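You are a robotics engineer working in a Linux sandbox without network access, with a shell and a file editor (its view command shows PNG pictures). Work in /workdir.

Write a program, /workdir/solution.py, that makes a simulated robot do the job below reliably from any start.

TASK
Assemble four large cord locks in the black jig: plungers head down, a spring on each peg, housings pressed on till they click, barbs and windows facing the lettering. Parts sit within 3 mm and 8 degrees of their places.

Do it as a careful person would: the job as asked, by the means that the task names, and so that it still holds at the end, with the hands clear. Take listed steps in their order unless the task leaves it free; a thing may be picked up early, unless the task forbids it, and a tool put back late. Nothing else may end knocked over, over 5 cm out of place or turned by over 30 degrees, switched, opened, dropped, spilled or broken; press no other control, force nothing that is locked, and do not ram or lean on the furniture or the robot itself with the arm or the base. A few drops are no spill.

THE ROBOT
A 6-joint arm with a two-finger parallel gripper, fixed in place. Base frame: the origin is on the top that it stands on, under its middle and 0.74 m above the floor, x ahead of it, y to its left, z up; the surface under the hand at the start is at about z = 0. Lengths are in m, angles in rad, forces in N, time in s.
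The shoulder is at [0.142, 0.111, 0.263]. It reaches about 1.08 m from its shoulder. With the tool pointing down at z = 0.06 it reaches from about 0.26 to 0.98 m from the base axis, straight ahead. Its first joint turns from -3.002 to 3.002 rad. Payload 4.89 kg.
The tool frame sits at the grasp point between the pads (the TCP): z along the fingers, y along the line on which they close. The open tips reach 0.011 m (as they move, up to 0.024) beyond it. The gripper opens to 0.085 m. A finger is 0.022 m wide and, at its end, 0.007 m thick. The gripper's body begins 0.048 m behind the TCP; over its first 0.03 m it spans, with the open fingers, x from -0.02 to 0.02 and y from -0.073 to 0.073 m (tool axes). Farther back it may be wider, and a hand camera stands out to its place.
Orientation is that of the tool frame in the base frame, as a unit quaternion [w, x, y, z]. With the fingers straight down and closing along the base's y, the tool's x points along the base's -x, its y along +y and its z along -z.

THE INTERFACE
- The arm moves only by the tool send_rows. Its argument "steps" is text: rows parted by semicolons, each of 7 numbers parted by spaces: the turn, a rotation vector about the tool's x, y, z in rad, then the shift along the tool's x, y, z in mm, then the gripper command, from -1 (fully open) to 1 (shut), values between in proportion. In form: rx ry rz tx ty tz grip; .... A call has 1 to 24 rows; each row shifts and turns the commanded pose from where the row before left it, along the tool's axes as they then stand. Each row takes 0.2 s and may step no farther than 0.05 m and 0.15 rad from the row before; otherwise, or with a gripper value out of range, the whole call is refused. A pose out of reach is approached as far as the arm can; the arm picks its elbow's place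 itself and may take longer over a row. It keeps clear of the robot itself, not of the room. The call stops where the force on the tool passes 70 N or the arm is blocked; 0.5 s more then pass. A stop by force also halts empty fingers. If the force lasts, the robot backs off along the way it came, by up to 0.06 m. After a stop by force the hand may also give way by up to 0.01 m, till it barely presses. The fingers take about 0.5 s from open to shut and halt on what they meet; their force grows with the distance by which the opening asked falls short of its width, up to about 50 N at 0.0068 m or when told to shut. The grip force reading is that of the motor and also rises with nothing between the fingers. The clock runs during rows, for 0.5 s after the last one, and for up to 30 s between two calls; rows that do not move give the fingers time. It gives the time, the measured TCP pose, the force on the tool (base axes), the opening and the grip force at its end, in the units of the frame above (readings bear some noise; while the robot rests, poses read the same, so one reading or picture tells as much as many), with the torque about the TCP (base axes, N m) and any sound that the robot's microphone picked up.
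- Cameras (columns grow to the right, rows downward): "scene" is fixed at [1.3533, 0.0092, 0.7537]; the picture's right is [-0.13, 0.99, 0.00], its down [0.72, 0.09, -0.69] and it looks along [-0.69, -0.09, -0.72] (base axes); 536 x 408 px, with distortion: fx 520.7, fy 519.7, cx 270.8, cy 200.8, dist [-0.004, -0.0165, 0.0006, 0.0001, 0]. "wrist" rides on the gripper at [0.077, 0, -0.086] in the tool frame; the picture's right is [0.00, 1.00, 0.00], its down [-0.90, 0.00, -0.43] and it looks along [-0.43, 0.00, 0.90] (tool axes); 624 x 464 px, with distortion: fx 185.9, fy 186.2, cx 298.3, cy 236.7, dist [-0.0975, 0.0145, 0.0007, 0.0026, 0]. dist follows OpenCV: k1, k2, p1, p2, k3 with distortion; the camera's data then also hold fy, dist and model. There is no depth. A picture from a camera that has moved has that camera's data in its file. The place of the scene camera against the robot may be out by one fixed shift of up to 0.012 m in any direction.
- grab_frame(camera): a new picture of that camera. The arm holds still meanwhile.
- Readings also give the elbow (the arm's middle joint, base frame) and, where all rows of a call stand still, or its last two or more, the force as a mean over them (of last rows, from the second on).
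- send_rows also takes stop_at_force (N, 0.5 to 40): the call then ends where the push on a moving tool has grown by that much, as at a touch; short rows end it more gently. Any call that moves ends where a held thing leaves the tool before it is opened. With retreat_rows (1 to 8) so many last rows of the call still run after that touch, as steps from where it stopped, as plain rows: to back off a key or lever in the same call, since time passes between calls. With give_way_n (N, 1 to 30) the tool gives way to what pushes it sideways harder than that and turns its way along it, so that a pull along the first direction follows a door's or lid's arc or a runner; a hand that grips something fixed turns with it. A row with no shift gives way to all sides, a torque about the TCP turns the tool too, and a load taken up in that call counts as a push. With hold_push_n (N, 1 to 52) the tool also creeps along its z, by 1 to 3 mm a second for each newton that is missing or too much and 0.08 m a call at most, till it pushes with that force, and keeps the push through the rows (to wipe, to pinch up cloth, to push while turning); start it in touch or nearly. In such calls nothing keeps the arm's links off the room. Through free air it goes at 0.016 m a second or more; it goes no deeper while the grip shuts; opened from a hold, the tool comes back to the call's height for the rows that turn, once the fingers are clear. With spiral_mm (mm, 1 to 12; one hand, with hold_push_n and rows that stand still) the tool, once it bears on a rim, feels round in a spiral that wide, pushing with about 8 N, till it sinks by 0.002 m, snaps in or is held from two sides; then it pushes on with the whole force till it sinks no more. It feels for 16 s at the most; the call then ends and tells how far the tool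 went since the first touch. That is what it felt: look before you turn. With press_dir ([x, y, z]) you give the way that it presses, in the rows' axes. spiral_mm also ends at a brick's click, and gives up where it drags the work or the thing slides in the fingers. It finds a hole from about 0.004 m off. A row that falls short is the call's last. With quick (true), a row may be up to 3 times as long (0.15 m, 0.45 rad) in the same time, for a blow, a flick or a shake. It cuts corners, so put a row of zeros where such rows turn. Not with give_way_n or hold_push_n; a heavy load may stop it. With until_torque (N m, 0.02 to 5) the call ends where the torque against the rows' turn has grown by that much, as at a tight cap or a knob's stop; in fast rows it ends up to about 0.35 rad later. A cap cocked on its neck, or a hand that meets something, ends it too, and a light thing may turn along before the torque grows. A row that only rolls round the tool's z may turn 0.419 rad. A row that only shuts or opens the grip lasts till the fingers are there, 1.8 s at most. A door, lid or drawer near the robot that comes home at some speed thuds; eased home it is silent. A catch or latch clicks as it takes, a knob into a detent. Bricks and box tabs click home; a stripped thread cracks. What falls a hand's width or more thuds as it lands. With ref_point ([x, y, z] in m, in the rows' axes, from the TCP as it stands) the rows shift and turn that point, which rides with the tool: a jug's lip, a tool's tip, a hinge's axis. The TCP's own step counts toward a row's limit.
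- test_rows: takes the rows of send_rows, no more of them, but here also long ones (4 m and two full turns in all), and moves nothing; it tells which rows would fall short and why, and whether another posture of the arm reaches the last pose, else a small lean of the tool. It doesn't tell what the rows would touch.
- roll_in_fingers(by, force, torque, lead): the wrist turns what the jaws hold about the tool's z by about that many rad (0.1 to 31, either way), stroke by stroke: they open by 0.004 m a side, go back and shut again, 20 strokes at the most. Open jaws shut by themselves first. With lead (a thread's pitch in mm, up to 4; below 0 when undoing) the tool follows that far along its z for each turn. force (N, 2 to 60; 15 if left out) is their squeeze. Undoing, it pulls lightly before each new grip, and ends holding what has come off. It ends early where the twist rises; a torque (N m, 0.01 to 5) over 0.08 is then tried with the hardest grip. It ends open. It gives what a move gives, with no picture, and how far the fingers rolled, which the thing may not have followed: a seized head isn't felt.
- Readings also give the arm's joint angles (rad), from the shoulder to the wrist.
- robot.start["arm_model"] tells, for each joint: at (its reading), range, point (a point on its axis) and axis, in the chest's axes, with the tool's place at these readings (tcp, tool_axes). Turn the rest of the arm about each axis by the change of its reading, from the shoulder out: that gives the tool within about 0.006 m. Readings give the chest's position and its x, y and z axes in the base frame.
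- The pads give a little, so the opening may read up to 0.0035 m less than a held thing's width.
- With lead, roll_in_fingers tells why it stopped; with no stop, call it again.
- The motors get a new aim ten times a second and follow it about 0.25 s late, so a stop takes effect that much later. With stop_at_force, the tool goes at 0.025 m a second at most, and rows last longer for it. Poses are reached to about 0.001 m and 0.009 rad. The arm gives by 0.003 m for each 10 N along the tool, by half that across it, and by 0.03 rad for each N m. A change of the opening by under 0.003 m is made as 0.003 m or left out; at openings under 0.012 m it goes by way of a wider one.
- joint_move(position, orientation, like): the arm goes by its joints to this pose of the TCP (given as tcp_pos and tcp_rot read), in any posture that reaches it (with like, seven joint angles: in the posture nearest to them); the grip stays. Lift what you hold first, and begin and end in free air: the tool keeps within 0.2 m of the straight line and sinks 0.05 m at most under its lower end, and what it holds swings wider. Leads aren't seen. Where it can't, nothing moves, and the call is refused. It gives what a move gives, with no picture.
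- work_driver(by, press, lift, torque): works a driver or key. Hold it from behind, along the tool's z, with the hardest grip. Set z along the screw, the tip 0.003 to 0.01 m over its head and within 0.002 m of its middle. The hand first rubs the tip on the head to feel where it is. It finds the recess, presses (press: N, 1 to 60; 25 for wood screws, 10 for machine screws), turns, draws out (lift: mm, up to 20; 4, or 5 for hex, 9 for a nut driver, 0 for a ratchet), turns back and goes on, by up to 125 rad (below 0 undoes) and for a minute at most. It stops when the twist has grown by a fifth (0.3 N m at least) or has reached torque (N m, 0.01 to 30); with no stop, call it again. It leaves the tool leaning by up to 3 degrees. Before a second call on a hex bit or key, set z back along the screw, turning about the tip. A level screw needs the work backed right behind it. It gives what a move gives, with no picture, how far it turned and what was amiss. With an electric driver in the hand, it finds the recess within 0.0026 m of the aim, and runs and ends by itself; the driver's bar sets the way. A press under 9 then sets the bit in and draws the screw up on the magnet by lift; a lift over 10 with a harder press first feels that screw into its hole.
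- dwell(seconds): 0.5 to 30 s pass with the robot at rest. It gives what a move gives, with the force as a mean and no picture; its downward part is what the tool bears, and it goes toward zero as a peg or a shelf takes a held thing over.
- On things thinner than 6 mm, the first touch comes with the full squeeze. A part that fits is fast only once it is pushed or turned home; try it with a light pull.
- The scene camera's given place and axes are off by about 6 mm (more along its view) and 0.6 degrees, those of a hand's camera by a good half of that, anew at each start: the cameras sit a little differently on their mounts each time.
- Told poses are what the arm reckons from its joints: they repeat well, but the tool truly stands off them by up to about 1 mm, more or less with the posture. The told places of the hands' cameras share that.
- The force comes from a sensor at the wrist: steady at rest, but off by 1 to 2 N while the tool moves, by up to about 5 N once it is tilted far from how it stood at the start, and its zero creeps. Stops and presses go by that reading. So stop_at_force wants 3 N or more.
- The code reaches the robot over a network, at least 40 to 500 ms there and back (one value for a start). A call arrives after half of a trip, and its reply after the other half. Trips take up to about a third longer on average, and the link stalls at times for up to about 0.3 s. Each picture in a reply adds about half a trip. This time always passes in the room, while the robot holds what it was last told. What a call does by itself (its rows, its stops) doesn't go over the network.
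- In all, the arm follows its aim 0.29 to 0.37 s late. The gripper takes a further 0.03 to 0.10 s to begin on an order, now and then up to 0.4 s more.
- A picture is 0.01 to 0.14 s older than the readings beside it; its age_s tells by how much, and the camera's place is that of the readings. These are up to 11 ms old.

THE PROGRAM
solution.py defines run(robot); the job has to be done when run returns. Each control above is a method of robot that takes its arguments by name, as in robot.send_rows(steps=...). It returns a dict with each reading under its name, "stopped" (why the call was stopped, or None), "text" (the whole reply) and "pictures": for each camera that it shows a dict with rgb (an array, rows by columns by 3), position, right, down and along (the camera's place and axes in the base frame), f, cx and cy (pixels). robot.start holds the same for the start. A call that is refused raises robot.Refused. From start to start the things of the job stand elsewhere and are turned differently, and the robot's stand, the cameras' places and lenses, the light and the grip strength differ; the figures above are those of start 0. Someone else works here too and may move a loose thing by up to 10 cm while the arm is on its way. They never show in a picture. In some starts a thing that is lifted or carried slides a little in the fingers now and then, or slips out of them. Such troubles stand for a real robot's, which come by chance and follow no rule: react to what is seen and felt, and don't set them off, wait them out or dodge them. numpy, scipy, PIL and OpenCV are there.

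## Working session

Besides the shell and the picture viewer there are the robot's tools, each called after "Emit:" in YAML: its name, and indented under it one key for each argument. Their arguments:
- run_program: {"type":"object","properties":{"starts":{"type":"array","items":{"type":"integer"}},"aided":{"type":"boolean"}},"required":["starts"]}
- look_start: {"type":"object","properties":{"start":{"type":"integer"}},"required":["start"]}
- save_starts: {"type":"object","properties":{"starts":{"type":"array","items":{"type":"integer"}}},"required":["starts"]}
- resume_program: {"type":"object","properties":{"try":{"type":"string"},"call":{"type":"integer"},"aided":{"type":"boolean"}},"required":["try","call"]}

Start 0 reads:
t: 0.0
tcp_pos: [0.5635, -0.203, 0.2561]
tcp_rot: [0.0, 0.0, 1.0, 0.0]
contact_force: [0.0, 0.0, 0.0]
moment: [0.0, 0.0, 0.0]
gripper_width: 0.0853
grasp_force: 0.0
joint angles: [-0.632, 0.19, 0.0, 1.864, 2.054, 1.571, -0.632]
elbow: [0.1279, -0.0421, 0.68]
chest position: [-0.0011, 0.0001, 0.2628]
chest axes: [[1.0, 0.0004, 0.0], [-0.0004, 1.0, 0.0], [0.0, 0.0, 1.0]]
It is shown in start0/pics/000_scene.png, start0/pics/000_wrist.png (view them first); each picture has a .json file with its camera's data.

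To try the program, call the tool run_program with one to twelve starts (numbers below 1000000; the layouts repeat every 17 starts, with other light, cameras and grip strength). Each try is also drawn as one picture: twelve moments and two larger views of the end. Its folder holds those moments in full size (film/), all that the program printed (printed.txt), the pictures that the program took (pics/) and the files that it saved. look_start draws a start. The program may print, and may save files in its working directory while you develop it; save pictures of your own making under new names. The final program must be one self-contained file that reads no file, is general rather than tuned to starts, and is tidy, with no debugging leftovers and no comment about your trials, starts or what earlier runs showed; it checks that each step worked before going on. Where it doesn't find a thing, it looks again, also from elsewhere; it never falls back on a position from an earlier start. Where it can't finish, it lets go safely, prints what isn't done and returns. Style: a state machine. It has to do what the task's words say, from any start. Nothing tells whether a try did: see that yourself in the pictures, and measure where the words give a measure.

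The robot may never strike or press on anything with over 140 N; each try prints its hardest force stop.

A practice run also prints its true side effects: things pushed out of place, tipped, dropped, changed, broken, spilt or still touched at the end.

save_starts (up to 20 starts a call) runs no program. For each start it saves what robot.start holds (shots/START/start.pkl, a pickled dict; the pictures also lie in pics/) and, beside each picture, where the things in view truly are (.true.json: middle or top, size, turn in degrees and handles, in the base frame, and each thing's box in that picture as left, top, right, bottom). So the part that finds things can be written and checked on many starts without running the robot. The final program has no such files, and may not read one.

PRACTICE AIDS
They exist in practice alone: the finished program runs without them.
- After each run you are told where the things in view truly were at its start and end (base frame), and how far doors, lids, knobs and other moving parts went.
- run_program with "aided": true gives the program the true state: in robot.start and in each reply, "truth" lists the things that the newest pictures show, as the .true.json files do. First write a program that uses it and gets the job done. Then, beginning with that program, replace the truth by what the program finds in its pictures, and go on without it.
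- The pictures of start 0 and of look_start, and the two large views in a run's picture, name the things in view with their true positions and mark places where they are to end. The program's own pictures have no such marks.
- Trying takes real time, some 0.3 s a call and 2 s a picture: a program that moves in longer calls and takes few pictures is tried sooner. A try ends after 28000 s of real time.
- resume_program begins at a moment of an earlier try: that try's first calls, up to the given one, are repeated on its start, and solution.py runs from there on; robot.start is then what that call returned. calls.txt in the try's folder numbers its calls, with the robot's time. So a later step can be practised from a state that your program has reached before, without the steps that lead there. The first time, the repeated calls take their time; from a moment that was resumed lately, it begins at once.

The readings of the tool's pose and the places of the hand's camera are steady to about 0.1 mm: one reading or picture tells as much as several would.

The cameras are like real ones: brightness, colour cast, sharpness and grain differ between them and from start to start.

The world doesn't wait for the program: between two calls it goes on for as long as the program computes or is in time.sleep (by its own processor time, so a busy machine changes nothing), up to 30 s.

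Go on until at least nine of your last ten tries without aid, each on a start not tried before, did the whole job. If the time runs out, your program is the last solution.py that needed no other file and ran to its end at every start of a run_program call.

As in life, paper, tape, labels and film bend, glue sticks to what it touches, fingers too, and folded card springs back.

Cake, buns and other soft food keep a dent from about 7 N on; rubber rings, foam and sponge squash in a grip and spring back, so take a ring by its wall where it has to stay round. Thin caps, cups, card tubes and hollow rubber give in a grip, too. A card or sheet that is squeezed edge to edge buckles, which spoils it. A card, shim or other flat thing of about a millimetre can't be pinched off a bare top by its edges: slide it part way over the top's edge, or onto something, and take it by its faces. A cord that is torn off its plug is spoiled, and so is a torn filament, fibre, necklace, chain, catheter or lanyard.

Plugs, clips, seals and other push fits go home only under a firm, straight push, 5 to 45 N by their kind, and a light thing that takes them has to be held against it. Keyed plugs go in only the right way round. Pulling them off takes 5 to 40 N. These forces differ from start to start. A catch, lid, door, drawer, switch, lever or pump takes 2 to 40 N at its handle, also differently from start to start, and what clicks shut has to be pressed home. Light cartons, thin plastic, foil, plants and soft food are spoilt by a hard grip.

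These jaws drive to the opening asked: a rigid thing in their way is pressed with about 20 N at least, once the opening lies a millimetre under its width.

```bash
cd /workdir && ls -laR . | head -50 && cat start0/pics/*.json
```

```text
.:
total 16
drwxr-xr-x  4 agent agent 4096 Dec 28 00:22 .
drwxr-xr-x 22 root  root  4096 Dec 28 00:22 ..
drwxr-xr-x  2 agent agent 4096 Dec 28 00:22 pics
drwxr-xr-x  3 agent agent 4096 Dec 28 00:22 start0

./pics:
total 8
drwxr-xr-x 2 agent agent 4096 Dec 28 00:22 .
drwxr-xr-x 4 agent agent 4096 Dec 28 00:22 ..

./start0:
total 12
drwxr-xr-x 3 agent agent 4096 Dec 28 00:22 .
drwxr-xr-x 4 agent agent 4096 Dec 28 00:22 ..
drwxr-xr-x 2 agent agent 4096 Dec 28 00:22 pics

./start0/pics:
total 836
drwxr-xr-x 2 agent agent   4096 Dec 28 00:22 .
drwxr-xr-x 3 agent agent   4096 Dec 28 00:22 ..
-rw-r--r-- 1 agent agent    275 Jan  1  1970 000_scene.json
-rw-r--r-- 1 agent agent 357686 Jan  1  1970 000_scene.png
-rw-r--r-- 1 agent agent    275 Jan  1  1970 000_wrist.json
-rw-r--r-- 1 agent agent 477045 Jan  1  1970 000_wrist.png
{"position": [1.3533, 0.0092, 0.7537], "right": [-0.1296, 0.9916, 0.0], "down": [0.7165, 0.0937, -0.6913], "along": [-0.6855, -0.0896, -0.7226], "f": 520.7, "cx": 270.8, "cy": 200.8, "fy": 519.7, "dist": [-0.004, -0.0165, 0.0006, 0.0001, 0], "model": "radial", "age_s": 0.11}{"position": [0.4867, -0.2026, 0.3417], "right": [0.0003, 1.0, -0.0007], "down": [0.9026, 0.0001, 0.4304], "along": [0.4304, -0.0007, -0.9026], "f": 185.9, "cx": 298.3, "cy": 236.7, "fy": 186.2, "dist": [-0.0975, 0.0145, 0.0007, 0.0026, 0], "model": "radial", "age_s": 0.134}
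```

View /workdir/start0/pics/000_scene.png

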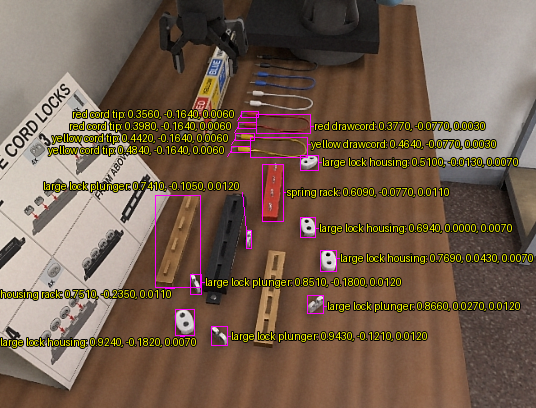

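View /workdir/start0/pics/000_wrist.png

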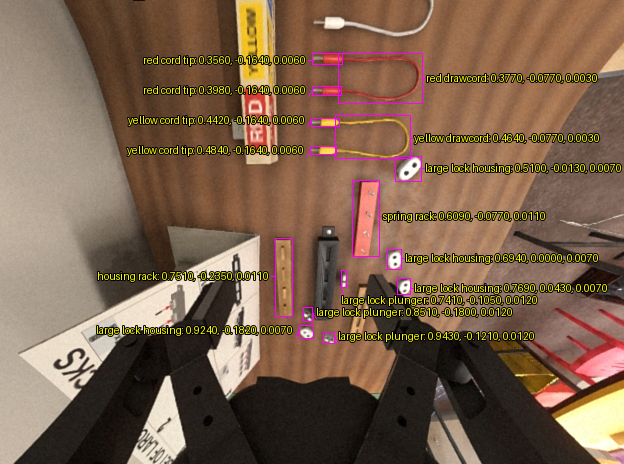

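Emit:
save_starts:
  starts: [0,1,2,3,4,5,6,7,8,9,10,11,12,13,14,15,16]

```text
shots/0: start.pkl, pics/000_scene.true.json, pics/000_wrist.true.json
shots/1: start.pkl, pics/000_scene.true.json, pics/000_wrist.true.json
shots/2: start.pkl, pics/000_scene.true.json, pics/000_wrist.true.json
shots/3: start.pkl, pics/000_scene.true.json, pics/000_wrist.true.json
shots/4: start.pkl, pics/000_scene.true.json, pics/000_wrist.true.json
shots/5: start.pkl, pics/000_scene.true.json, pics/000_wrist.true.json
shots/6: start.pkl, pics/000_scene.true.json, pics/000_wrist.true.json
shots/7: start.pkl, pics/000_scene.true.json, pics/000_wrist.true.json
shots/8: start.pkl, pics/000_scene.true.json, pics/000_wrist.true.json
shots/9: start.pkl, pics/000_scene.true.json, pics/000_wrist.true.json
shots/10: start.pkl, pics/000_scene.true.json, pics/000_wrist.true.json
shots/11: start.pkl, pics/000_scene.true.json, pics/000_wrist.true.json
shots/12: start.pkl, pics/000_scene.true.json, pics/000_wrist.true.json
shots/13: start.pkl, pics/000_scene.true.json, pics/000_wrist.true.json
shots/14: start.pkl, pics/000_scene.true.json, pics/000_wrist.true.json
shots/15: start.pkl, pics/000_scene.true.json, pics/000_wrist.true.json
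shots/16: start.pkl, pics/000_scene.true.json, pics/000_wrist.true.json
```

Emit:
look_start:
  start: 1

```text
t: 0.0
tcp_pos: [0.5594, -0.1276, 0.3127]
tcp_rot: [0.0, 0.0, 1.0, 0.0]
contact_force: [0.0, 0.0, 0.0]
moment: [0.0, 0.0, 0.0]
gripper_width: 0.0853
grasp_force: 0.0
joint angles: [-0.513, 0.07, 0.0, 1.845, 1.915, 1.571, -0.513]
elbow: [0.0882, -0.008, 0.687]
chest position: [-0.0012, -0.0001, 0.2628]
chest axes: [[1.0, 0.0004, 0.0], [-0.0004, 1.0, 0.0], [0.0, 0.0, 1.0]]
pictures: runs/002_start1/pics/000_scene.png, runs/002_start1/pics/000_wrist.png
```

```bash
cd /workdir && ls -R shots/0 runs; cat shots/0/pics/000_scene.true.json; echo; python3 -c "
import pickle
d=pickle.load(open('shots/0/start.pkl','rb'))
for k,v in d.items():
    if k=='pictures':
        for c,p in v.items():
            print(c,{a:(b if a!='rgb' else b.shape) for a,b in p.items()})
    else: print(k,v)
"; nproc; free -g; python3 -V; pip list 2>/dev/null
```

```text
runs:
002_start1

runs/002_start1:
pics

runs/002_start1/pics:
000_scene.json
000_scene.png
000_wrist.json
000_wrist.png

shots/0:
pics
start.pkl

shots/0/pics:
000_scene.json
000_scene.png
000_scene.true.json
000_wrist.json
000_wrist.png
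000_wrist.true.json
{"time_s": 0.0, "things": [{"name": "large lock plunger", "centre": [0.851, -0.18, 0.012], "size": [0.032, 0.006, 0.025], "yaw": -144.0, "tilt": 0, "foot_top_z": [0.0, 0.025], "box": [190, 274, 201, 294]}, {"name": "large lock plunger", "centre": [0.866, 0.027, 0.012], "size": [0.032, 0.006, 0.025], "yaw": -42.0, "tilt": 0, "foot_top_z": [0.0, 0.025], "box": [307, 295, 323, 313]}, {"name": "large lock plunger", "centre": [0.741, -0.105, 0.012], "size": [0.032, 0.006, 0.025], "yaw": 2.0, "tilt": 0, "foot_top_z": [0.0, 0.025], "box": [246, 230, 251, 248]}, {"name": "large lock plunger", "centre": [0.943, -0.121, 0.012], "size": [0.032, 0.006, 0.025], "yaw": -125.0, "tilt": 0, "foot_top_z": [0.0, 0.025], "box": [211, 326, 227, 345]}, {"name": "large lock housing", "centre": [0.769, 0.043, 0.007], "size": [0.043, 0.014, 0.028], "yaw": 9.0, "tilt": 90, "foot_top_z": [0.0, 0.014], "box": [320, 250, 336, 271]}, {"name": "large lock housing", "centre": [0.694, 0.0, 0.007], "size": [0.043, 0.014, 0.028], "yaw": -161.0, "tilt": 90, "foot_top_z": [0.0, 0.014], "box": [300, 217, 315, 237]}, {"name": "large lock housing", "centre": [0.924, -0.182, 0.007], "size": [0.043, 0.014, 0.028], "yaw": -148.0, "tilt": 90, "foot_top_z": [0.0, 0.014], "box": [175, 309, 194, 335]}, {"name": "large lock housing", "centre": [0.51, -0.013, 0.007], "size": [0.043, 0.014, 0.028], "yaw": 140.0, "tilt": 90, "foot_top_z": [0.0, 0.014], "box": [300, 155, 318, 170]}, {"name": "yellow cord tip", "centre": [0.484, -0.164, 0.006], "size": [0.012, 0.012, 0.042], "yaw": -180.0, "tilt": 90, "foot_top_z": [0.0, 0.012], "box": [231, 146, 250, 152]}, {"name": "yellow cord tip", "centre": [0.442, -0.164, 0.006], "size": [0.012, 0.012, 0.042], "yaw": -180.0, "tilt": 90, "foot_top_z": [0.0, 0.012],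 "box": [235, 133, 254, 140]}, {"name": "spring rack", "centre": [0.609, -0.077, 0.011], "size": [0.15, 0.03, 0.021], "yaw": -178.0, "tilt": 0, "foot_top_z": [0.0, 0.021], "box": [262, 164, 283, 221]}, {"name": "yellow drawcord", "centre": [0.464, -0.077, 0.003], "corners": [[0.442, -0.144, 0.006], [0.484, -0.144, 0.006], [0.483, -0.028, 0.002], [0.447, -0.03, 0.002]], "top_z": 0.006, "box": [250, 137, 307, 157]}, {"name": "red cord tip", "centre": [0.398, -0.164, 0.006], "size": [0.012, 0.012, 0.042], "yaw": -180.0, "tilt": 90, "foot_top_z": [0.0, 0.012], "box": [238, 122, 256, 128]}, {"name": "housing rack", "centre": [0.751, -0.235, 0.011], "size": [0.21, 0.03, 0.021], "yaw": -180.0, "tilt": 0, "foot_top_z": [0.0, 0.021], "box": [155, 195, 200, 287]}, {"name": "red cord tip", "centre": [0.356, -0.164, 0.006], "size": [0.012, 0.012, 0.042], "yaw": -180.0, "tilt": 90, "foot_top_z": [0.0, 0.012], "box": [241, 111, 258, 117]}, {"name": "red drawcord", "centre": [0.377, -0.077, 0.003], "corners": [[0.356, -0.144, 0.006], [0.398, -0.144, 0.006], [0.39, -0.027, 0.002], [0.358, -0.028, 0.002]], "top_z": 0.006, "box": [256, 114, 310, 133]}]}
stopped None
text t: 0.0
tcp_pos: [0.5635, -0.203, 0.2561]
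tcp_rot: [0.0, 0.0, 1.0, 0.0]
contact_force: [0.0, 0.0, 0.0]
moment: [0.0, 0.0, 0.0]
gripper_width: 0.0853
grasp_force: 0.0
joint angles: [-0.632, 0.19, 0.0, 1.864, 2.054, 1.571, -0.632]
elbow: [0.1279, -0.0421, 0.68]
chest position: [-0.0011, 0.0001, 0.2628]
chest axes: [[1.0, 0.0004, 0.0], [-0.0004, 1.0, 0.0], [0.0, 0.0, 1.0]]
t 0.0
tcp_pos [0.5635, -0.203, 0.2561]
tcp_rot [0.0, 0.0, 1.0, 0.0]
contact_force [0.0, 0.0, 0.0]
moment [0.0, 0.0, 0.0]
gripper_width 0.0853
grasp_force 0.0
joint angles [-0.632, 0.19, 0.0, 1.864, 2.054, 1.571, -0.632]
elbow [0.1279, -0.0421, 0.68]
chest position [-0.0011, 0.0001, 0.2628]
chest axes [[1.0, 0.0004, 0.0], [-0.0004, 1.0, 0.0], [0.0, 0.0, 1.0]]
scene {'position': array([1.3533, 0.0092, 0.7537]), 'right': array([-0.1296,  0.9916,  0.    ]), 'down': array([ 0.7165,  0.0937, -0.6913]), 'along': array([-0.6855, -0.0896, -0.7226]), 'f': 520.7, 'cx': 270.8, 'cy': 200.8, 'fy': 519.7, 'dist': array([-0.004 , -0.0165,  0.0006,  0.0001,  0.    ]), 'model': 'radial', 'age_s': 0.11, 'rgb': (408, 536, 3)}
wrist {'position': array([ 0.4867, -0.2026,  0.3417]), 'right': array([ 3.e-04,  1.e+00, -7.e-04]), 'down': array([9.026e-01, 1.000e-04, 4.304e-01]), 'along': array([ 4.304e-01, -7.000e-04, -9.026e-01]), 'f': 185.9, 'cx': 298.3, 'cy': 236.7, 'fy': 186.2, 'dist': array([-0.0975,  0.0145,  0.0007,  0.0026,  0.    ]), 'model': 'radial', 'age_s': 0.134, 'rgb': (464, 624, 3)}
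arm_model {'at': [-0.63181, 0.18989, 0.0, 1.86471, 2.05478, 1.57115, -0.63163], 'range': [[-2.96706, 2.96706], [-1.65806, 1.95477], [0.0, 0.0], [0.03491, 2.86234], [-1.15192, 4.76475], [-2.96706, 2.96706], [-3.05433, 3.05433]], 'point': [[0.06, 0.0, 0.0], [0.1415, 0.1114, 0.0], [0.1415, 0.1114, 0.0], [0.1288, -0.0417, 0.4174], [0.4089, -0.2467, 0.2351], [0.4839, -0.1442, 0.2351], [0.5646, -0.2033, 0.1351]], 'axis': [[0.0, 0.0, 1.0], [0.5906, 0.8069, 0.0], [0.0, 0.0, 0.0], [0.5906, 0.8069, 0.0], [-0.5906, -0.8069, 0.0], [-0.8069, 0.5906, -0.0002], [-0.0001, -0.0004, -1.0]], 'slides': [False, False, False, False, False, False, False], 'tcp': [0.5646, -0.2034, -0.007], 'tool_axes': [[-1.0, 0.0002, 0.0001], [0.0002, 1.0, -0.0004], [-0.0001, -0.0004, -1.0]]}
2
               total        used        free      shared  buff/cache   available
Mem:               3           0           3           0           0           3
Swap:              0           0           0
Python 3.13.15
```

View /workdir/runs/002_start1/pics/000_scene.png

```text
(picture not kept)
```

View /workdir/runs/002_start1/pics/000_wrist.png

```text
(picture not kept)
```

```bash
cd /workdir && cat > /tmp/a.py <<'E'
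import json,pickle,numpy as np,cv2
for s in range(17):
    d=pickle.load(open(f'shots/{s}/start.pkl','rb'))
    print('START',s,d['tcp_pos'],d['tcp_rot'], 'scene',d['pictures']['scene']['position'],d['pictures']['scene']['f'],d['pictures']['scene']['rgb'].shape,'wrist',d['pictures']['wrist']['f'],d['pictures']['wrist']['rgb'].shape,d['pictures']['wrist']['dist'],np.round(d['pictures']['wrist']['position']-d['tcp_pos'],4))
    T={}
    for c in ('scene','wrist'):
        for t in json.load(open(f'shots/{s}/pics/000_{c}.true.json'))['things']:
            T[(t['name'],tuple(t['centre']))]=t
    for k,t in sorted(T.items()):
        if 'cord' in k[0] and 'lock' not in k[0]: continue
        print('   ',t['name'],t['centre'],t.get('size'),t.get('yaw'),t.get('tilt'),t.get('foot_top_z'),{a:b for a,b in t.items() if a not in('name','centre','size','yaw','tilt','foot_top_z','box')} or '')
E
python3 /tmp/a.py
```

```text
START 0 [0.5635, -0.203, 0.2561] [0.0, 0.0, 1.0, 0.0] scene [1.3533 0.0092 0.7537] 520.7 (408, 536, 3) wrist 185.9 (464, 624, 3) [-0.0975  0.0145  0.0007  0.0026  0.    ] [-0.0768  0.0004  0.0856]
    housing rack [0.751, -0.235, 0.011] [0.21, 0.03, 0.021] -180.0 0 [0.0, 0.021] 
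    large lock housing [0.51, -0.013, 0.007] [0.043, 0.014, 0.028] 140.0 90 [0.0, 0.014] 
    large lock housing [0.694, 0.0, 0.007] [0.043, 0.014, 0.028] -161.0 90 [0.0, 0.014] 
    large lock housing [0.769, 0.043, 0.007] [0.043, 0.014, 0.028] 9.0 90 [0.0, 0.014] 
    large lock housing [0.924, -0.182, 0.007] [0.043, 0.014, 0.028] -148.0 90 [0.0, 0.014] 
    large lock plunger [0.741, -0.105, 0.012] [0.032, 0.006, 0.025] 2.0 0 [0.0, 0.025] 
    large lock plunger [0.851, -0.18, 0.012] [0.032, 0.006, 0.025] -144.0 0 [0.0, 0.025] 
    large lock plunger [0.866, 0.027, 0.012] [0.032, 0.006, 0.025] -42.0 0 [0.0, 0.025] 
    large lock plunger [0.943, -0.121, 0.012] [0.032, 0.006, 0.025] -125.0 0 [0.0, 0.025] 
    spring rack [0.609, -0.077, 0.011] [0.15, 0.03, 0.021] -178.0 0 [0.0, 0.021] 
START 1 [0.5594, -0.1276, 0.3127] [0.0, 0.0, 1.0, 0.0] scene [1.2453 0.3949 0.6079] 551.4 (408, 536, 3) wrist 185.9 (464, 624, 3) [-0.0975  0.0145  0.0007  0.0026  0.    ] [-0.077  -0.0003  0.0857]
    large lock housing [0.505, -0.118, 0.009] [0.043, 0.014, 0.028] -47.0 84 [-0.001, 0.02] 
    large lock housing [0.578, -0.303, 0.007] [0.043, 0.014, 0.028] 81.0 90 [0.0, 0.014] 
    large lock housing [0.582, -0.182, 0.007] [0.043, 0.014, 0.028] 93.0 90 [0.0, 0.014] 
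    large lock housing [0.885, -0.159, 0.007] [0.043, 0.014, 0.028] 87.0 90 [0.0, 0.014] 
    large lock plunger [0.603, -0.244, 0.012] [0.032, 0.006, 0.025] 68.0 0 [0.0, 0.025] 
    large lock plunger [0.686, -0.331, 0.012] [0.032, 0.006, 0.025] -51.0 0 [0.0, 0.025] 
    large lock plunger [0.778, -0.158, 0.012] [0.032, 0.006, 0.025] -126.0 0 [0.0, 0.025] 
    large lock plunger [0.912, -0.241, 0.012] [0.032, 0.006, 0.025] 144.0 0 [0.0, 0.025] 
    large lock spring [0.663, 0.001, 0.023] [0.005, 0.004, 0.018] 166.0 0 [0.014, 0.032] 
    large lock spring [0.7, -0.008, 0.023] [0.005, 0.004, 0.018] 166.0 0 [0.014, 0.032] 
    large lock spring [0.737, -0.018, 0.023] [0.005, 0.004, 0.018] 166.0 0 [0.014, 0.032] 
    large lock spring [0.774, -0.027, 0.023] [0.005, 0.004, 0.018] 166.0 0 [0.014, 0.032] 
START 2 [0.3007, -0.3542, 0.267] [-0.001, -0.003, 1.0, -0.001] scene [0.0757 0.4748 0.6841] 551.4 (408, 536, 3) wrist 185.9 (464, 624, 3) [-0.0975  0.0145  0.0007  0.0026  0.    ] [-0.0763 -0.0004  0.0859]
    large lock housing [0.589, -0.051, 0.007] [0.043, 0.014, 0.028] -43.0 90 [0.0, 0.014] 
    large lock housing [0.602, -0.144, 0.007] [0.043, 0.014, 0.028] 175.0 90 [0.0, 0.014] 
    large lock housing [0.716, -0.025, 0.007] [0.043, 0.014, 0.028] -161.0 90 [0.0, 0.014] 
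    large lock housing [0.745, -0.157, 0.007] [0.043, 0.014, 0.028] 164.0 90 [0.0, 0.014] 
    large lock plunger [0.611, -0.24, 0.012] [0.032, 0.006, 0.025] 57.0 0 [0.0, 0.025] 
    large lock plunger [0.639, 0.046, 0.012] [0.032, 0.006, 0.025] 155.0 0 [0.0, 0.025] 
    large lock plunger [0.794, -0.33, 0.012] [0.032, 0.006, 0.025] -42.0 0 [0.0, 0.025] 
    large lock plunger [0.811, 0.023, 0.012] [0.032, 0.006, 0.025] 84.0 0 [0.0, 0.025] 
    large lock spring [0.528, -0.109, 0.023] [0.005, 0.004, 0.018] 179.0 0 [0.014, 0.032] 
    large lock spring [0.604, -0.111, 0.023] [0.005, 0.004, 0.018] 179.0 0 [0.014, 0.032] 
START 3 [0.4614, 0.0748, 0.3252] [0.0, 0.001, 1.0, 0.0] scene [1.2079 0.3306 0.7182] 526.5 (408, 536, 3) wrist 185.9 (464, 624, 3) [-0.0975  0.0145  0.0007  0.0026  0.    ] [-0.0771 -0.0002  0.0856]
    large lock housing [0.541, -0.141, 0.007] [0.043, 0.014, 0.028] 134.0 90 [0.0, 0.014] 
    large lock housing [0.786, -0.284, 0.007] [0.043, 0.014, 0.028] -64.0 90 [0.0, 0.014] 
    large lock housing [0.883, -0.166, 0.007] [0.043, 0.014, 0.028] 84.0 90 [0.0, 0.014] 
    large lock housing [0.906, -0.202, 0.012] [0.043, 0.014, 0.028] 116.0 127 [-0.002, 0.026] 
    large lock plunger [0.773, -0.093, 0.012] [0.032, 0.006, 0.025] 145.0 0 [0.0, 0.025] 
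    large lock plunger [0.773, -0.005, 0.012] [0.032, 0.006, 0.025] -64.0 0 [0.0, 0.025] 
    large lock plunger [0.949, 0.012, 0.012] [0.032, 0.006, 0.025] 123.0 0 [0.0, 0.025] 
    large lock plunger [0.959, -0.204, 0.012] [0.032, 0.006, 0.025] 132.0 0 [0.0, 0.025] 
    spring rack [0.561, -0.028, 0.011] [0.15, 0.03, 0.021] 174.0 0 [0.0, 0.021] 
START 4 [0.496, -0.0922, 0.3047] [0.001, 0.001, 1.0, 0.0] scene [1.2174 0.0285 0.7795] 495.7 (408, 536, 3) wrist 185.9 (464, 624, 3) [-0.0975  0.0145  0.0007  0.0026  0.    ] [-0.0771  0.      0.0856]
    large lock housing [0.536, -0.069, 0.007] [0.043, 0.014, 0.028] -151.0 90 [0.0, 0.014] 
    large lock housing [0.69, -0.373, 0.007] [0.043, 0.014, 0.028] -43.0 90 [0.0, 0.014] 
    large lock housing [0.748, -0.381, 0.007] [0.043, 0.014, 0.028] 31.0 90 [0.0, 0.014] 
    large lock housing [0.847, -0.362, 0.007] [0.043, 0.014, 0.028] -23.0 90 [0.0, 0.014] 
    large lock plunger [0.496, -0.241, 0.012] [0.032, 0.006, 0.025] 127.0 0 [0.0, 0.025] 
    large lock plunger [0.521, -0.316, 0.012] [0.032, 0.006, 0.025] 35.0 0 [0.0, 0.025] 
    large lock plunger [0.716, -0.286, 0.012] [0.032, 0.006, 0.025] 129.0 0 [0.0, 0.025] 
    large lock plunger [0.909, -0.07, 0.012] [0.032, 0.006, 0.025] 88.0 0 [0.0, 0.025] 
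    spring rack [0.696, -0.066, 0.011] [0.15, 0.03, 0.021] 173.0 0 [0.0, 0.021] 
START 5 [0.584, -0.0109, 0.3349] [0.0, 0.0, 1.0, -0.001] scene [1.1682 0.2217 0.8395] 531.0 (408, 536, 3) wrist 185.9 (464, 624, 3) [-0.0975  0.0145  0.0007  0.0026  0.    ] [-0.0767  0.0006  0.0856]
    housing rack [0.703, -0.235, 0.011] [0.21, 0.03, 0.021] 180.0 0 [0.0, 0.021] 
    large lock housing [0.469, -0.019, 0.007] [0.043, 0.014, 0.028] -25.0 90 [0.0, 0.014] 
    large lock housing [0.558, -0.189, 0.007] [0.043, 0.014, 0.028] -160.0 90 [0.0, 0.014] 
    large lock housing [0.675, 0.011, 0.007] [0.043, 0.014, 0.028] 105.0 90 [0.0, 0.014] 
    large lock housing [0.73, -0.093, 0.007] [0.043, 0.014, 0.028] 31.0 90 [0.0, 0.014] 
    large lock plunger [0.513, -0.182, 0.012] [0.032, 0.006, 0.025] 90.0 0 [0.0, 0.025] 
    large lock plunger [0.565, -0.001, 0.012] [0.032, 0.006, 0.025] -150.0 0 [0.0, 0.025] 
    large lock plunger [0.82, -0.001, 0.012] [0.032, 0.006, 0.025] 66.0 0 [0.0, 0.025] 
    large lock plunger [0.892, -0.126, 0.012] [0.032, 0.006, 0.025] -80.0 0 [0.0, 0.025] 
    plunger rack [0.826, -0.055, 0.007] [0.184, 0.03, 0.014] 180.0 0 [0.0, 0.014] 
    spring rack [0.587, -0.053, 0.011] [0.15, 0.03, 0.021] -176.0 0 [0.0, 0.021] 
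START 6 [0.413, -0.4132, 0.2435] [0.0, 0.0, 1.0, 0.0] scene [1.1541 0.1767 0.6474] 521.2 (408, 536, 3) wrist 185.9 (464, 624, 3) [-0.0975  0.0145  0.0007  0.0026  0.    ] [-0.0771 -0.0001  0.0858]
    housing rack [0.606, -0.411, 0.011] [0.21, 0.03, 0.021] 171.0 0 [0.0, 0.021] 
    large lock housing [0.518, -0.313, 0.01] [0.043, 0.014, 0.028] -53.0 108 [-0.001, 0.021] 
    large lock housing [0.574, -0.371, 0.007] [0.043, 0.014, 0.028] -8.0 90 [0.0, 0.014] 
    large lock housing [0.683, -0.131, 0.007] [0.043, 0.014, 0.028] -33.0 90 [0.0, 0.014] 
    large lock housing [0.889, -0.278, 0.007] [0.043, 0.014, 0.028] 55.0 90 [0.0, 0.014] 
    large lock plunger [0.439, -0.325, 0.012] [0.032, 0.006, 0.025] -52.0 0 [0.0, 0.025] 
    large lock plunger [0.77, -0.374, 0.012] [0.032, 0.006, 0.025] -69.0 0 [0.0, 0.025] 
    large lock plunger [0.794, -0.318, 0.003] [0.032, 0.006, 0.025] 140.0 90 [0.0, 0.006] 
    large lock plunger [0.805, -0.371, 0.012] [0.032, 0.006, 0.025] 71.0 0 [0.0, 0.025] 
    large lock spring [0.525, -0.174, 0.023] [0.005, 0.004, 0.018] -172.0 0 [0.014, 0.032] 
    large lock spring [0.562, -0.169, 0.023] [0.005, 0.004, 0.018] -172.0 0 [0.014, 0.032] 
START 7 [0.3447, -0.4417, 0.2767] [0.0, 0.0, 1.0, 0.0] scene [0.2009 0.2355 0.8937] 536.7 (408, 536, 3) wrist 185.9 (464, 624, 3) [-0.0975  0.0145  0.0007  0.0026  0.    ] [-0.0771 -0.0003  0.0857]
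    large lock housing [0.466, -0.01, 0.007] [0.043, 0.014, 0.028] -123.0 90 [0.0, 0.014] 
    large lock housing [0.703, 0.037, 0.007] [0.043, 0.014, 0.028] -60.0 90 [0.0, 0.014] 
    large lock housing [0.851, -0.028, 0.007] [0.043, 0.014, 0.028] -33.0 90 [0.0, 0.014] 
    large lock housing [0.856, -0.179, 0.007] [0.043, 0.014, 0.028] -33.0 90 [0.0, 0.014] 
    large lock plunger [0.477, -0.197, 0.012] [0.032, 0.006, 0.025] -163.0 0 [0.0, 0.025] 
    large lock plunger [0.522, -0.097, 0.012] [0.032, 0.006, 0.025] 118.0 0 [0.0, 0.025] 
    large lock plunger [0.669, -0.109, 0.012] [0.032, 0.006, 0.025] -33.0 0 [0.0, 0.025] 
    large lock plunger [1.018, -0.088, 0.012] [0.032, 0.006, 0.025] -72.0 0 [0.0, 0.025] 
    leaflet [0.702, -0.389, 0.133] [0.42, 0.193, 0.265] -174.0 0 [0.0, 0.265] 
START 8 [0.3594, -0.3804, 0.3014] [0.0, 0.0, 1.0, 0.0] scene [0.1502 0.419  0.7694] 551.4 (408, 536, 3) wrist 185.9 (464, 624, 3) [-0.0975  0.0145  0.0007  0.0026  0.    ] [-0.0772  0.0002  0.0861]
    large lock housing [0.564, -0.252, 0.007] [0.043, 0.014, 0.028] 171.0 90 [0.0, 0.014] 
    large lock housing [0.639, -0.103, 0.007] [0.043, 0.014, 0.028] 91.0 90 [0.0, 0.014] 
    large lock housing [0.851, 0.019, 0.007] [0.043, 0.014, 0.028] 164.0 90 [0.0, 0.014] 
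    large lock housing [0.928, 0.005, 0.007] [0.043, 0.014, 0.028] -84.0 90 [0.0, 0.014] 
    large lock plunger [0.502, -0.28, 0.012] [0.032, 0.006, 0.025] 10.0 0 [0.0, 0.025] 
    large lock plunger [0.715, -0.099, 0.012] [0.032, 0.006, 0.025] 119.0 0 [0.0, 0.025] 
    large lock plunger [0.715, 0.05, 0.012] [0.032, 0.006, 0.025] 157.0 0 [0.0, 0.025] 
    large lock plunger [0.976, -0.055, 0.012] [0.032, 0.006, 0.025] 114.0 0 [0.0, 0.025] 
    large lock spring [0.515, -0.015, 0.023] [0.005, 0.004, 0.018] 178.0 0 [0.014, 0.032] 
    large lock spring [0.553, -0.016, 0.023] [0.005, 0.004, 0.018] 178.0 0 [0.014, 0.032] 
    large lock spring [0.591, -0.017, 0.023] [0.005, 0.004, 0.018] 178.0 0 [0.014, 0.032] 
START 9 [0.2026, -0.3849, 0.2701] [0.0, 0.0, 1.0, 0.001] scene [1.0812 0.1961 0.6118] 531.7 (408, 536, 3) wrist 185.9 (464, 624, 3) [-0.0975  0.0145  0.0007  0.0026  0.    ] [-0.0765 -0.0004  0.0856]
    large lock housing [0.523, -0.366, 0.013] [0.043, 0.014, 0.028] -26.0 68 [-0.005, 0.031] 
    large lock housing [0.71, -0.132, 0.007] [0.043, 0.014, 0.028] -19.0 90 [0.0, 0.014] 
    large lock housing [0.712, -0.273, 0.007] [0.043, 0.014, 0.028] -58.0 90 [0.0, 0.014] 
    large lock housing [0.782, -0.269, 0.007] [0.043, 0.014, 0.028] -150.0 90 [0.0, 0.014] 
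    large lock plunger [0.383, -0.326, 0.012] [0.032, 0.006, 0.025] -168.0 0 [0.0, 0.025] 
    large lock plunger [0.433, -0.085, 0.012] [0.032, 0.006, 0.025] -133.0 0 [0.0, 0.025] 
    large lock plunger [0.566, -0.177, 0.012] [0.032, 0.006, 0.025] -170.0 35 [0.0, 0.024] 
    large lock plunger [0.701, -0.359, 0.012] [0.032, 0.006, 0.025] 70.0 0 [0.0, 0.025] 
    large lock spring [0.434, -0.22, 0.023] [0.005, 0.004, 0.018] -149.0 0 [0.014, 0.032] 
    large lock spring [0.467, -0.2, 0.023] [0.005, 0.004, 0.018] -149.0 0 [0.014, 0.032] 
START 10 [0.4272, 0.1511, 0.2855] [0.0, 0.0, 1.0, 0.0] scene [0.4976 0.1217 0.9505] 513.7 (408, 536, 3) wrist 185.9 (464, 624, 3) [-0.0975  0.0145  0.0007  0.0026  0.    ] [-0.0768  0.0001  0.0854]
    large lock housing [0.847, -0.07, 0.007] [0.043, 0.014, 0.028] 174.0 90 [0.0, 0.014] 
    large lock housing [0.855, -0.197, 0.007] [0.043, 0.014, 0.028] 99.0 90 [0.0, 0.014] 
    large lock housing [0.859, -0.31, 0.007] [0.043, 0.014, 0.028] 139.0 90 [0.0, 0.014] 
    large lock housing [0.954, -0.131, 0.007] [0.043, 0.014, 0.028] 139.0 90 [0.0, 0.014] 
    large lock plunger [0.507, -0.084, 0.012] [0.032, 0.006, 0.025] -108.0 0 [0.0, 0.025] 
    large lock plunger [0.675, -0.092, 0.012] [0.032, 0.006, 0.025] -152.0 0 [0.0, 0.025] 
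    large lock plunger [0.802, -0.075, 0.012] [0.032, 0.006, 0.025] 63.0 0 [0.0, 0.025] 
    large lock plunger [0.92, -0.303, 0.012] [0.032, 0.006, 0.025] -109.0 0 [0.0, 0.025] 
    spring rack [0.577, -0.157, 0.011] [0.15, 0.03, 0.021] 177.0 0 [0.0, 0.021] 
START 11 [0.35, 0.3479, 0.2786] [0.0, 0.0, 1.0, 0.0] scene [0.5573 1.1533 0.79  ] 512.0 (408, 536, 3) wrist 185.9 (464, 624, 3) [-0.0975  0.0145  0.0007  0.0026  0.    ] [-0.077  -0.0001  0.0857]
    large lock housing [0.467, 0.322, 0.007] [0.043, 0.014, 0.028] -40.0 90 [0.0, 0.014] 
    large lock housing [0.483, 0.605, 0.007] [0.043, 0.014, 0.028] 148.0 90 [0.0, 0.014] 
    large lock housing [0.554, 0.667, 0.007] [0.043, 0.014, 0.028] -114.0 90 [0.0, 0.014] 
    large lock housing [0.652, 0.352, 0.012] [0.043, 0.014, 0.028] 46.0 126 [-0.002, 0.026] 
    large lock plunger [0.443, 0.7, 0.012] [0.032, 0.006, 0.025] -160.0 0 [0.0, 0.025] 
    large lock plunger [0.485, 0.26, 0.012] [0.032, 0.006, 0.025] -171.0 0 [0.0, 0.025] 
    large lock plunger [0.488, 0.436, 0.012] [0.032, 0.006, 0.025] 60.0 0 [0.0, 0.025] 
    large lock plunger [0.574, 0.515, 0.012] [0.032, 0.006, 0.025] -136.0 0 [0.0, 0.025] 
    spring rack [0.423, 0.502, 0.011] [0.15, 0.03, 0.021] -129.0 0 [0.0, 0.021] 
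START 12 [0.5114, 0.2367, 0.3219] [0.0, 0.0, 1.0, 0.0] scene [1.2272 0.2359 0.7457] 544.2 (408, 536, 3) wrist 185.9 (464, 624, 3) [-0.0975  0.0145  0.0007  0.0026  0.    ] [-0.0766  0.0003  0.0857]
    large lock housing [0.743, 0.013, 0.007] [0.043, 0.014, 0.028] -152.0 90 [0.0, 0.014] 
    large lock housing [0.769, -0.099, 0.007] [0.043, 0.014, 0.028] -157.0 90 [0.0, 0.014] 
    large lock housing [0.796, -0.197, 0.007] [0.043, 0.014, 0.028] 126.0 90 [0.0, 0.014] 
    large lock housing [0.882, -0.064, 0.007] [0.043, 0.014, 0.028] -156.0 90 [0.0, 0.014] 
    large lock plunger [0.488, -0.166, 0.012] [0.032, 0.006, 0.025] -76.0 0 [0.0, 0.025] 
    large lock plunger [0.499, -0.227, 0.012] [0.032, 0.006, 0.025] -49.0 0 [0.0, 0.025] 
    large lock plunger [0.681, 0.041, 0.012] [0.032, 0.006, 0.025] -16.0 0 [0.0, 0.025] 
    large lock plunger [0.853, -0.171, 0.012] [0.032, 0.006, 0.025] 37.0 0 [0.0, 0.025] 
START 13 [0.5178, -0.0698, 0.3416] [0.0, 0.0, 1.0, 0.0] scene [ 1.2494 -0.0131  0.6478] 526.1 (408, 536, 3) wrist 185.9 (464, 624, 3) [-0.0975  0.0145  0.0007  0.0026  0.    ] [-0.0765  0.      0.0857]
    large lock housing [0.356, -0.163, 0.007] [0.043, 0.014, 0.028] -26.0 90 [0.0, 0.014] 
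    large lock housing [0.433, -0.408, 0.007] [0.043, 0.014, 0.028] -171.0 90 [0.0, 0.014] 
    large lock housing [0.445, -0.348, 0.007] [0.043, 0.014, 0.028] 51.0 90 [0.0, 0.014] 
    large lock housing [0.754, -0.247, 0.007] [0.043, 0.014, 0.028] 9.0 90 [0.0, 0.014] 
    large lock plunger [0.578, -0.196, 0.012] [0.032, 0.006, 0.025] -122.0 0 [0.0, 0.025] 
    large lock plunger [0.673, -0.329, 0.012] [0.032, 0.006, 0.025] -153.0 0 [0.0, 0.025] 
    large lock plunger [0.721, -0.34, 0.012] [0.032, 0.006, 0.025] -54.0 0 [0.0, 0.025] 
    large lock plunger [0.788, -0.297, 0.012] [0.032, 0.006, 0.025] 3.0 0 [0.0, 0.025] 
    large lock spring [0.514, -0.252, 0.023] [0.005, 0.004, 0.018] 177.0 0 [0.014, 0.032] 
    plunger rack [0.708, -0.2, 0.007] [0.184, 0.03, 0.014] 180.0 0 [0.0, 0.014] 
    spring rack [0.495, -0.251, 0.011] [0.15, 0.03, 0.021] 177.0 0 [0.0, 0.021] 
START 14 [0.5759, -0.1989, 0.3001] [0.0, 0.0, 1.0, 0.0] scene [1.198  0.1316 0.7803] 517.5 (408, 536, 3) wrist 185.9 (464, 624, 3) [-0.0975  0.0145  0.0007  0.0026  0.    ] [-0.0764 -0.0003  0.0856]
    housing rack [0.677, -0.31, 0.011] [0.21, 0.03, 0.021] -176.0 0 [0.0, 0.021] 
    large lock housing [0.468, -0.137, 0.007] [0.043, 0.014, 0.028] 65.0 90 [0.0, 0.014] 
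    large lock housing [0.574, -0.285, 0.007] [0.043, 0.014, 0.028] -148.0 90 [0.0, 0.014] 
    large lock housing [0.581, -0.159, 0.013] [0.043, 0.014, 0.028] -83.0 137 [-0.002, 0.028] 
    large lock housing [0.772, -0.39, 0.007] [0.043, 0.014, 0.028] 154.0 90 [0.0, 0.014] 
    large lock plunger [0.489, -0.225, 0.012] [0.032, 0.006, 0.025] -166.0 0 [0.0, 0.025] 
    large lock plunger [0.611, -0.387, 0.012] [0.032, 0.006, 0.025] 83.0 0 [0.0, 0.025] 
    large lock plunger [0.897, -0.035, 0.012] [0.032, 0.006, 0.025] -136.0 0 [0.0, 0.025] 
    large lock plunger [0.903, -0.127, 0.012] [0.032, 0.006, 0.025] 74.0 0 [0.0, 0.025] 
    plunger rack [0.683, -0.148, 0.007] [0.184, 0.03, 0.014] -179.0 0 [0.0, 0.014] 
    spring rack [0.624, -0.078, 0.011] [0.15, 0.03, 0.021] 174.0 0 [0.0, 0.021] 
START 15 [0.2412, -0.3899, 0.2509] [0.0, 0.0, 1.0, 0.0] scene [1.1543 0.2813 0.6608] 503.4 (408, 536, 3) wrist 185.9 (464, 624, 3) [-0.0975  0.0145  0.0007  0.0026  0.    ] [-0.0775  0.0001  0.0857]
    large lock housing [0.499, -0.266, 0.007] [0.043, 0.014, 0.028] 26.0 90 [0.0, 0.014] 
    large lock housing [0.561, -0.097, 0.007] [0.043, 0.014, 0.028] -168.0 90 [0.0, 0.014] 
    large lock housing [0.617, -0.06, 0.013] [0.043, 0.014, 0.028] -99.0 134 [-0.002, 0.028] 
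    large lock housing [0.85, -0.208, 0.007] [0.043, 0.014, 0.028] -29.0 90 [0.0, 0.014] 
    large lock plunger [0.701, -0.277, 0.012] [0.032, 0.006, 0.025] 160.0 0 [0.0, 0.025] 
    large lock plunger [0.808, -0.299, 0.012] [0.032, 0.006, 0.025] 20.0 0 [0.0, 0.025] 
    large lock plunger [0.896, -0.309, 0.012] [0.032, 0.006, 0.025] -38.0 0 [0.0, 0.025] 
    large lock plunger [0.934, -0.138, 0.012] [0.032, 0.006, 0.025] 18.0 0 [0.0, 0.025] 
START 16 [0.482, 0.2455, 0.3254] [0.0, 0.0, 1.0, 0.0] scene [1.4301 0.2934 1.0689] 551.4 (408, 536, 3) wrist 185.9 (464, 624, 3) [-0.0975  0.0145  0.0007  0.0026  0.    ] [-0.0771  0.0002  0.0858]
    large lock housing [0.447, -0.337, 0.007] [0.043, 0.014, 0.028] -26.0 90 [0.0, 0.014] 
    large lock housing [0.555, -0.137, 0.007] [0.043, 0.014, 0.028] 179.0 90 [0.0, 0.014] 
    large lock housing [0.559, -0.336, 0.007] [0.043, 0.014, 0.028] -178.0 90 [0.0, 0.014] 
    large lock housing [0.789, -0.148, 0.007] [0.043, 0.014, 0.028] -5.0 90 [0.0, 0.014] 
    large lock plunger [0.516, -0.059, 0.012] [0.032, 0.006, 0.025] -146.0 0 [0.0, 0.025] 
    large lock plunger [0.519, -0.201, 0.012] [0.032, 0.006, 0.025] 19.0 0 [0.0, 0.025] 
    large lock plunger [0.625, -0.119, 0.012] [0.032, 0.006, 0.025] 61.0 0 [0.0, 0.025] 
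    large lock plunger [0.829, -0.278, 0.012] [0.032, 0.006, 0.025] -13.0 0 [0.0, 0.025] 
```

```bash
cd /workdir && cat > /tmp/b.py <<'E'
import json,pickle,numpy as np,cv2
ims=[]
for s in range(17):
    d=pickle.load(open(f'shots/{s}/start.pkl','rb'))
    ims.append(cv2.resize(d['pictures']['scene']['rgb'][:,:,::-1],(536,408)))
ims.append(ims[0]*0)
for k in range(3):
    m=np.vstack([np.hstack(ims[k*6+i*3:k*6+i*3+3]) for i in range(2)])
    cv2.imwrite(f'/tmp/sc{k}.png',m)
E
python3 /tmp/b.py
```

```text
(no output)
```

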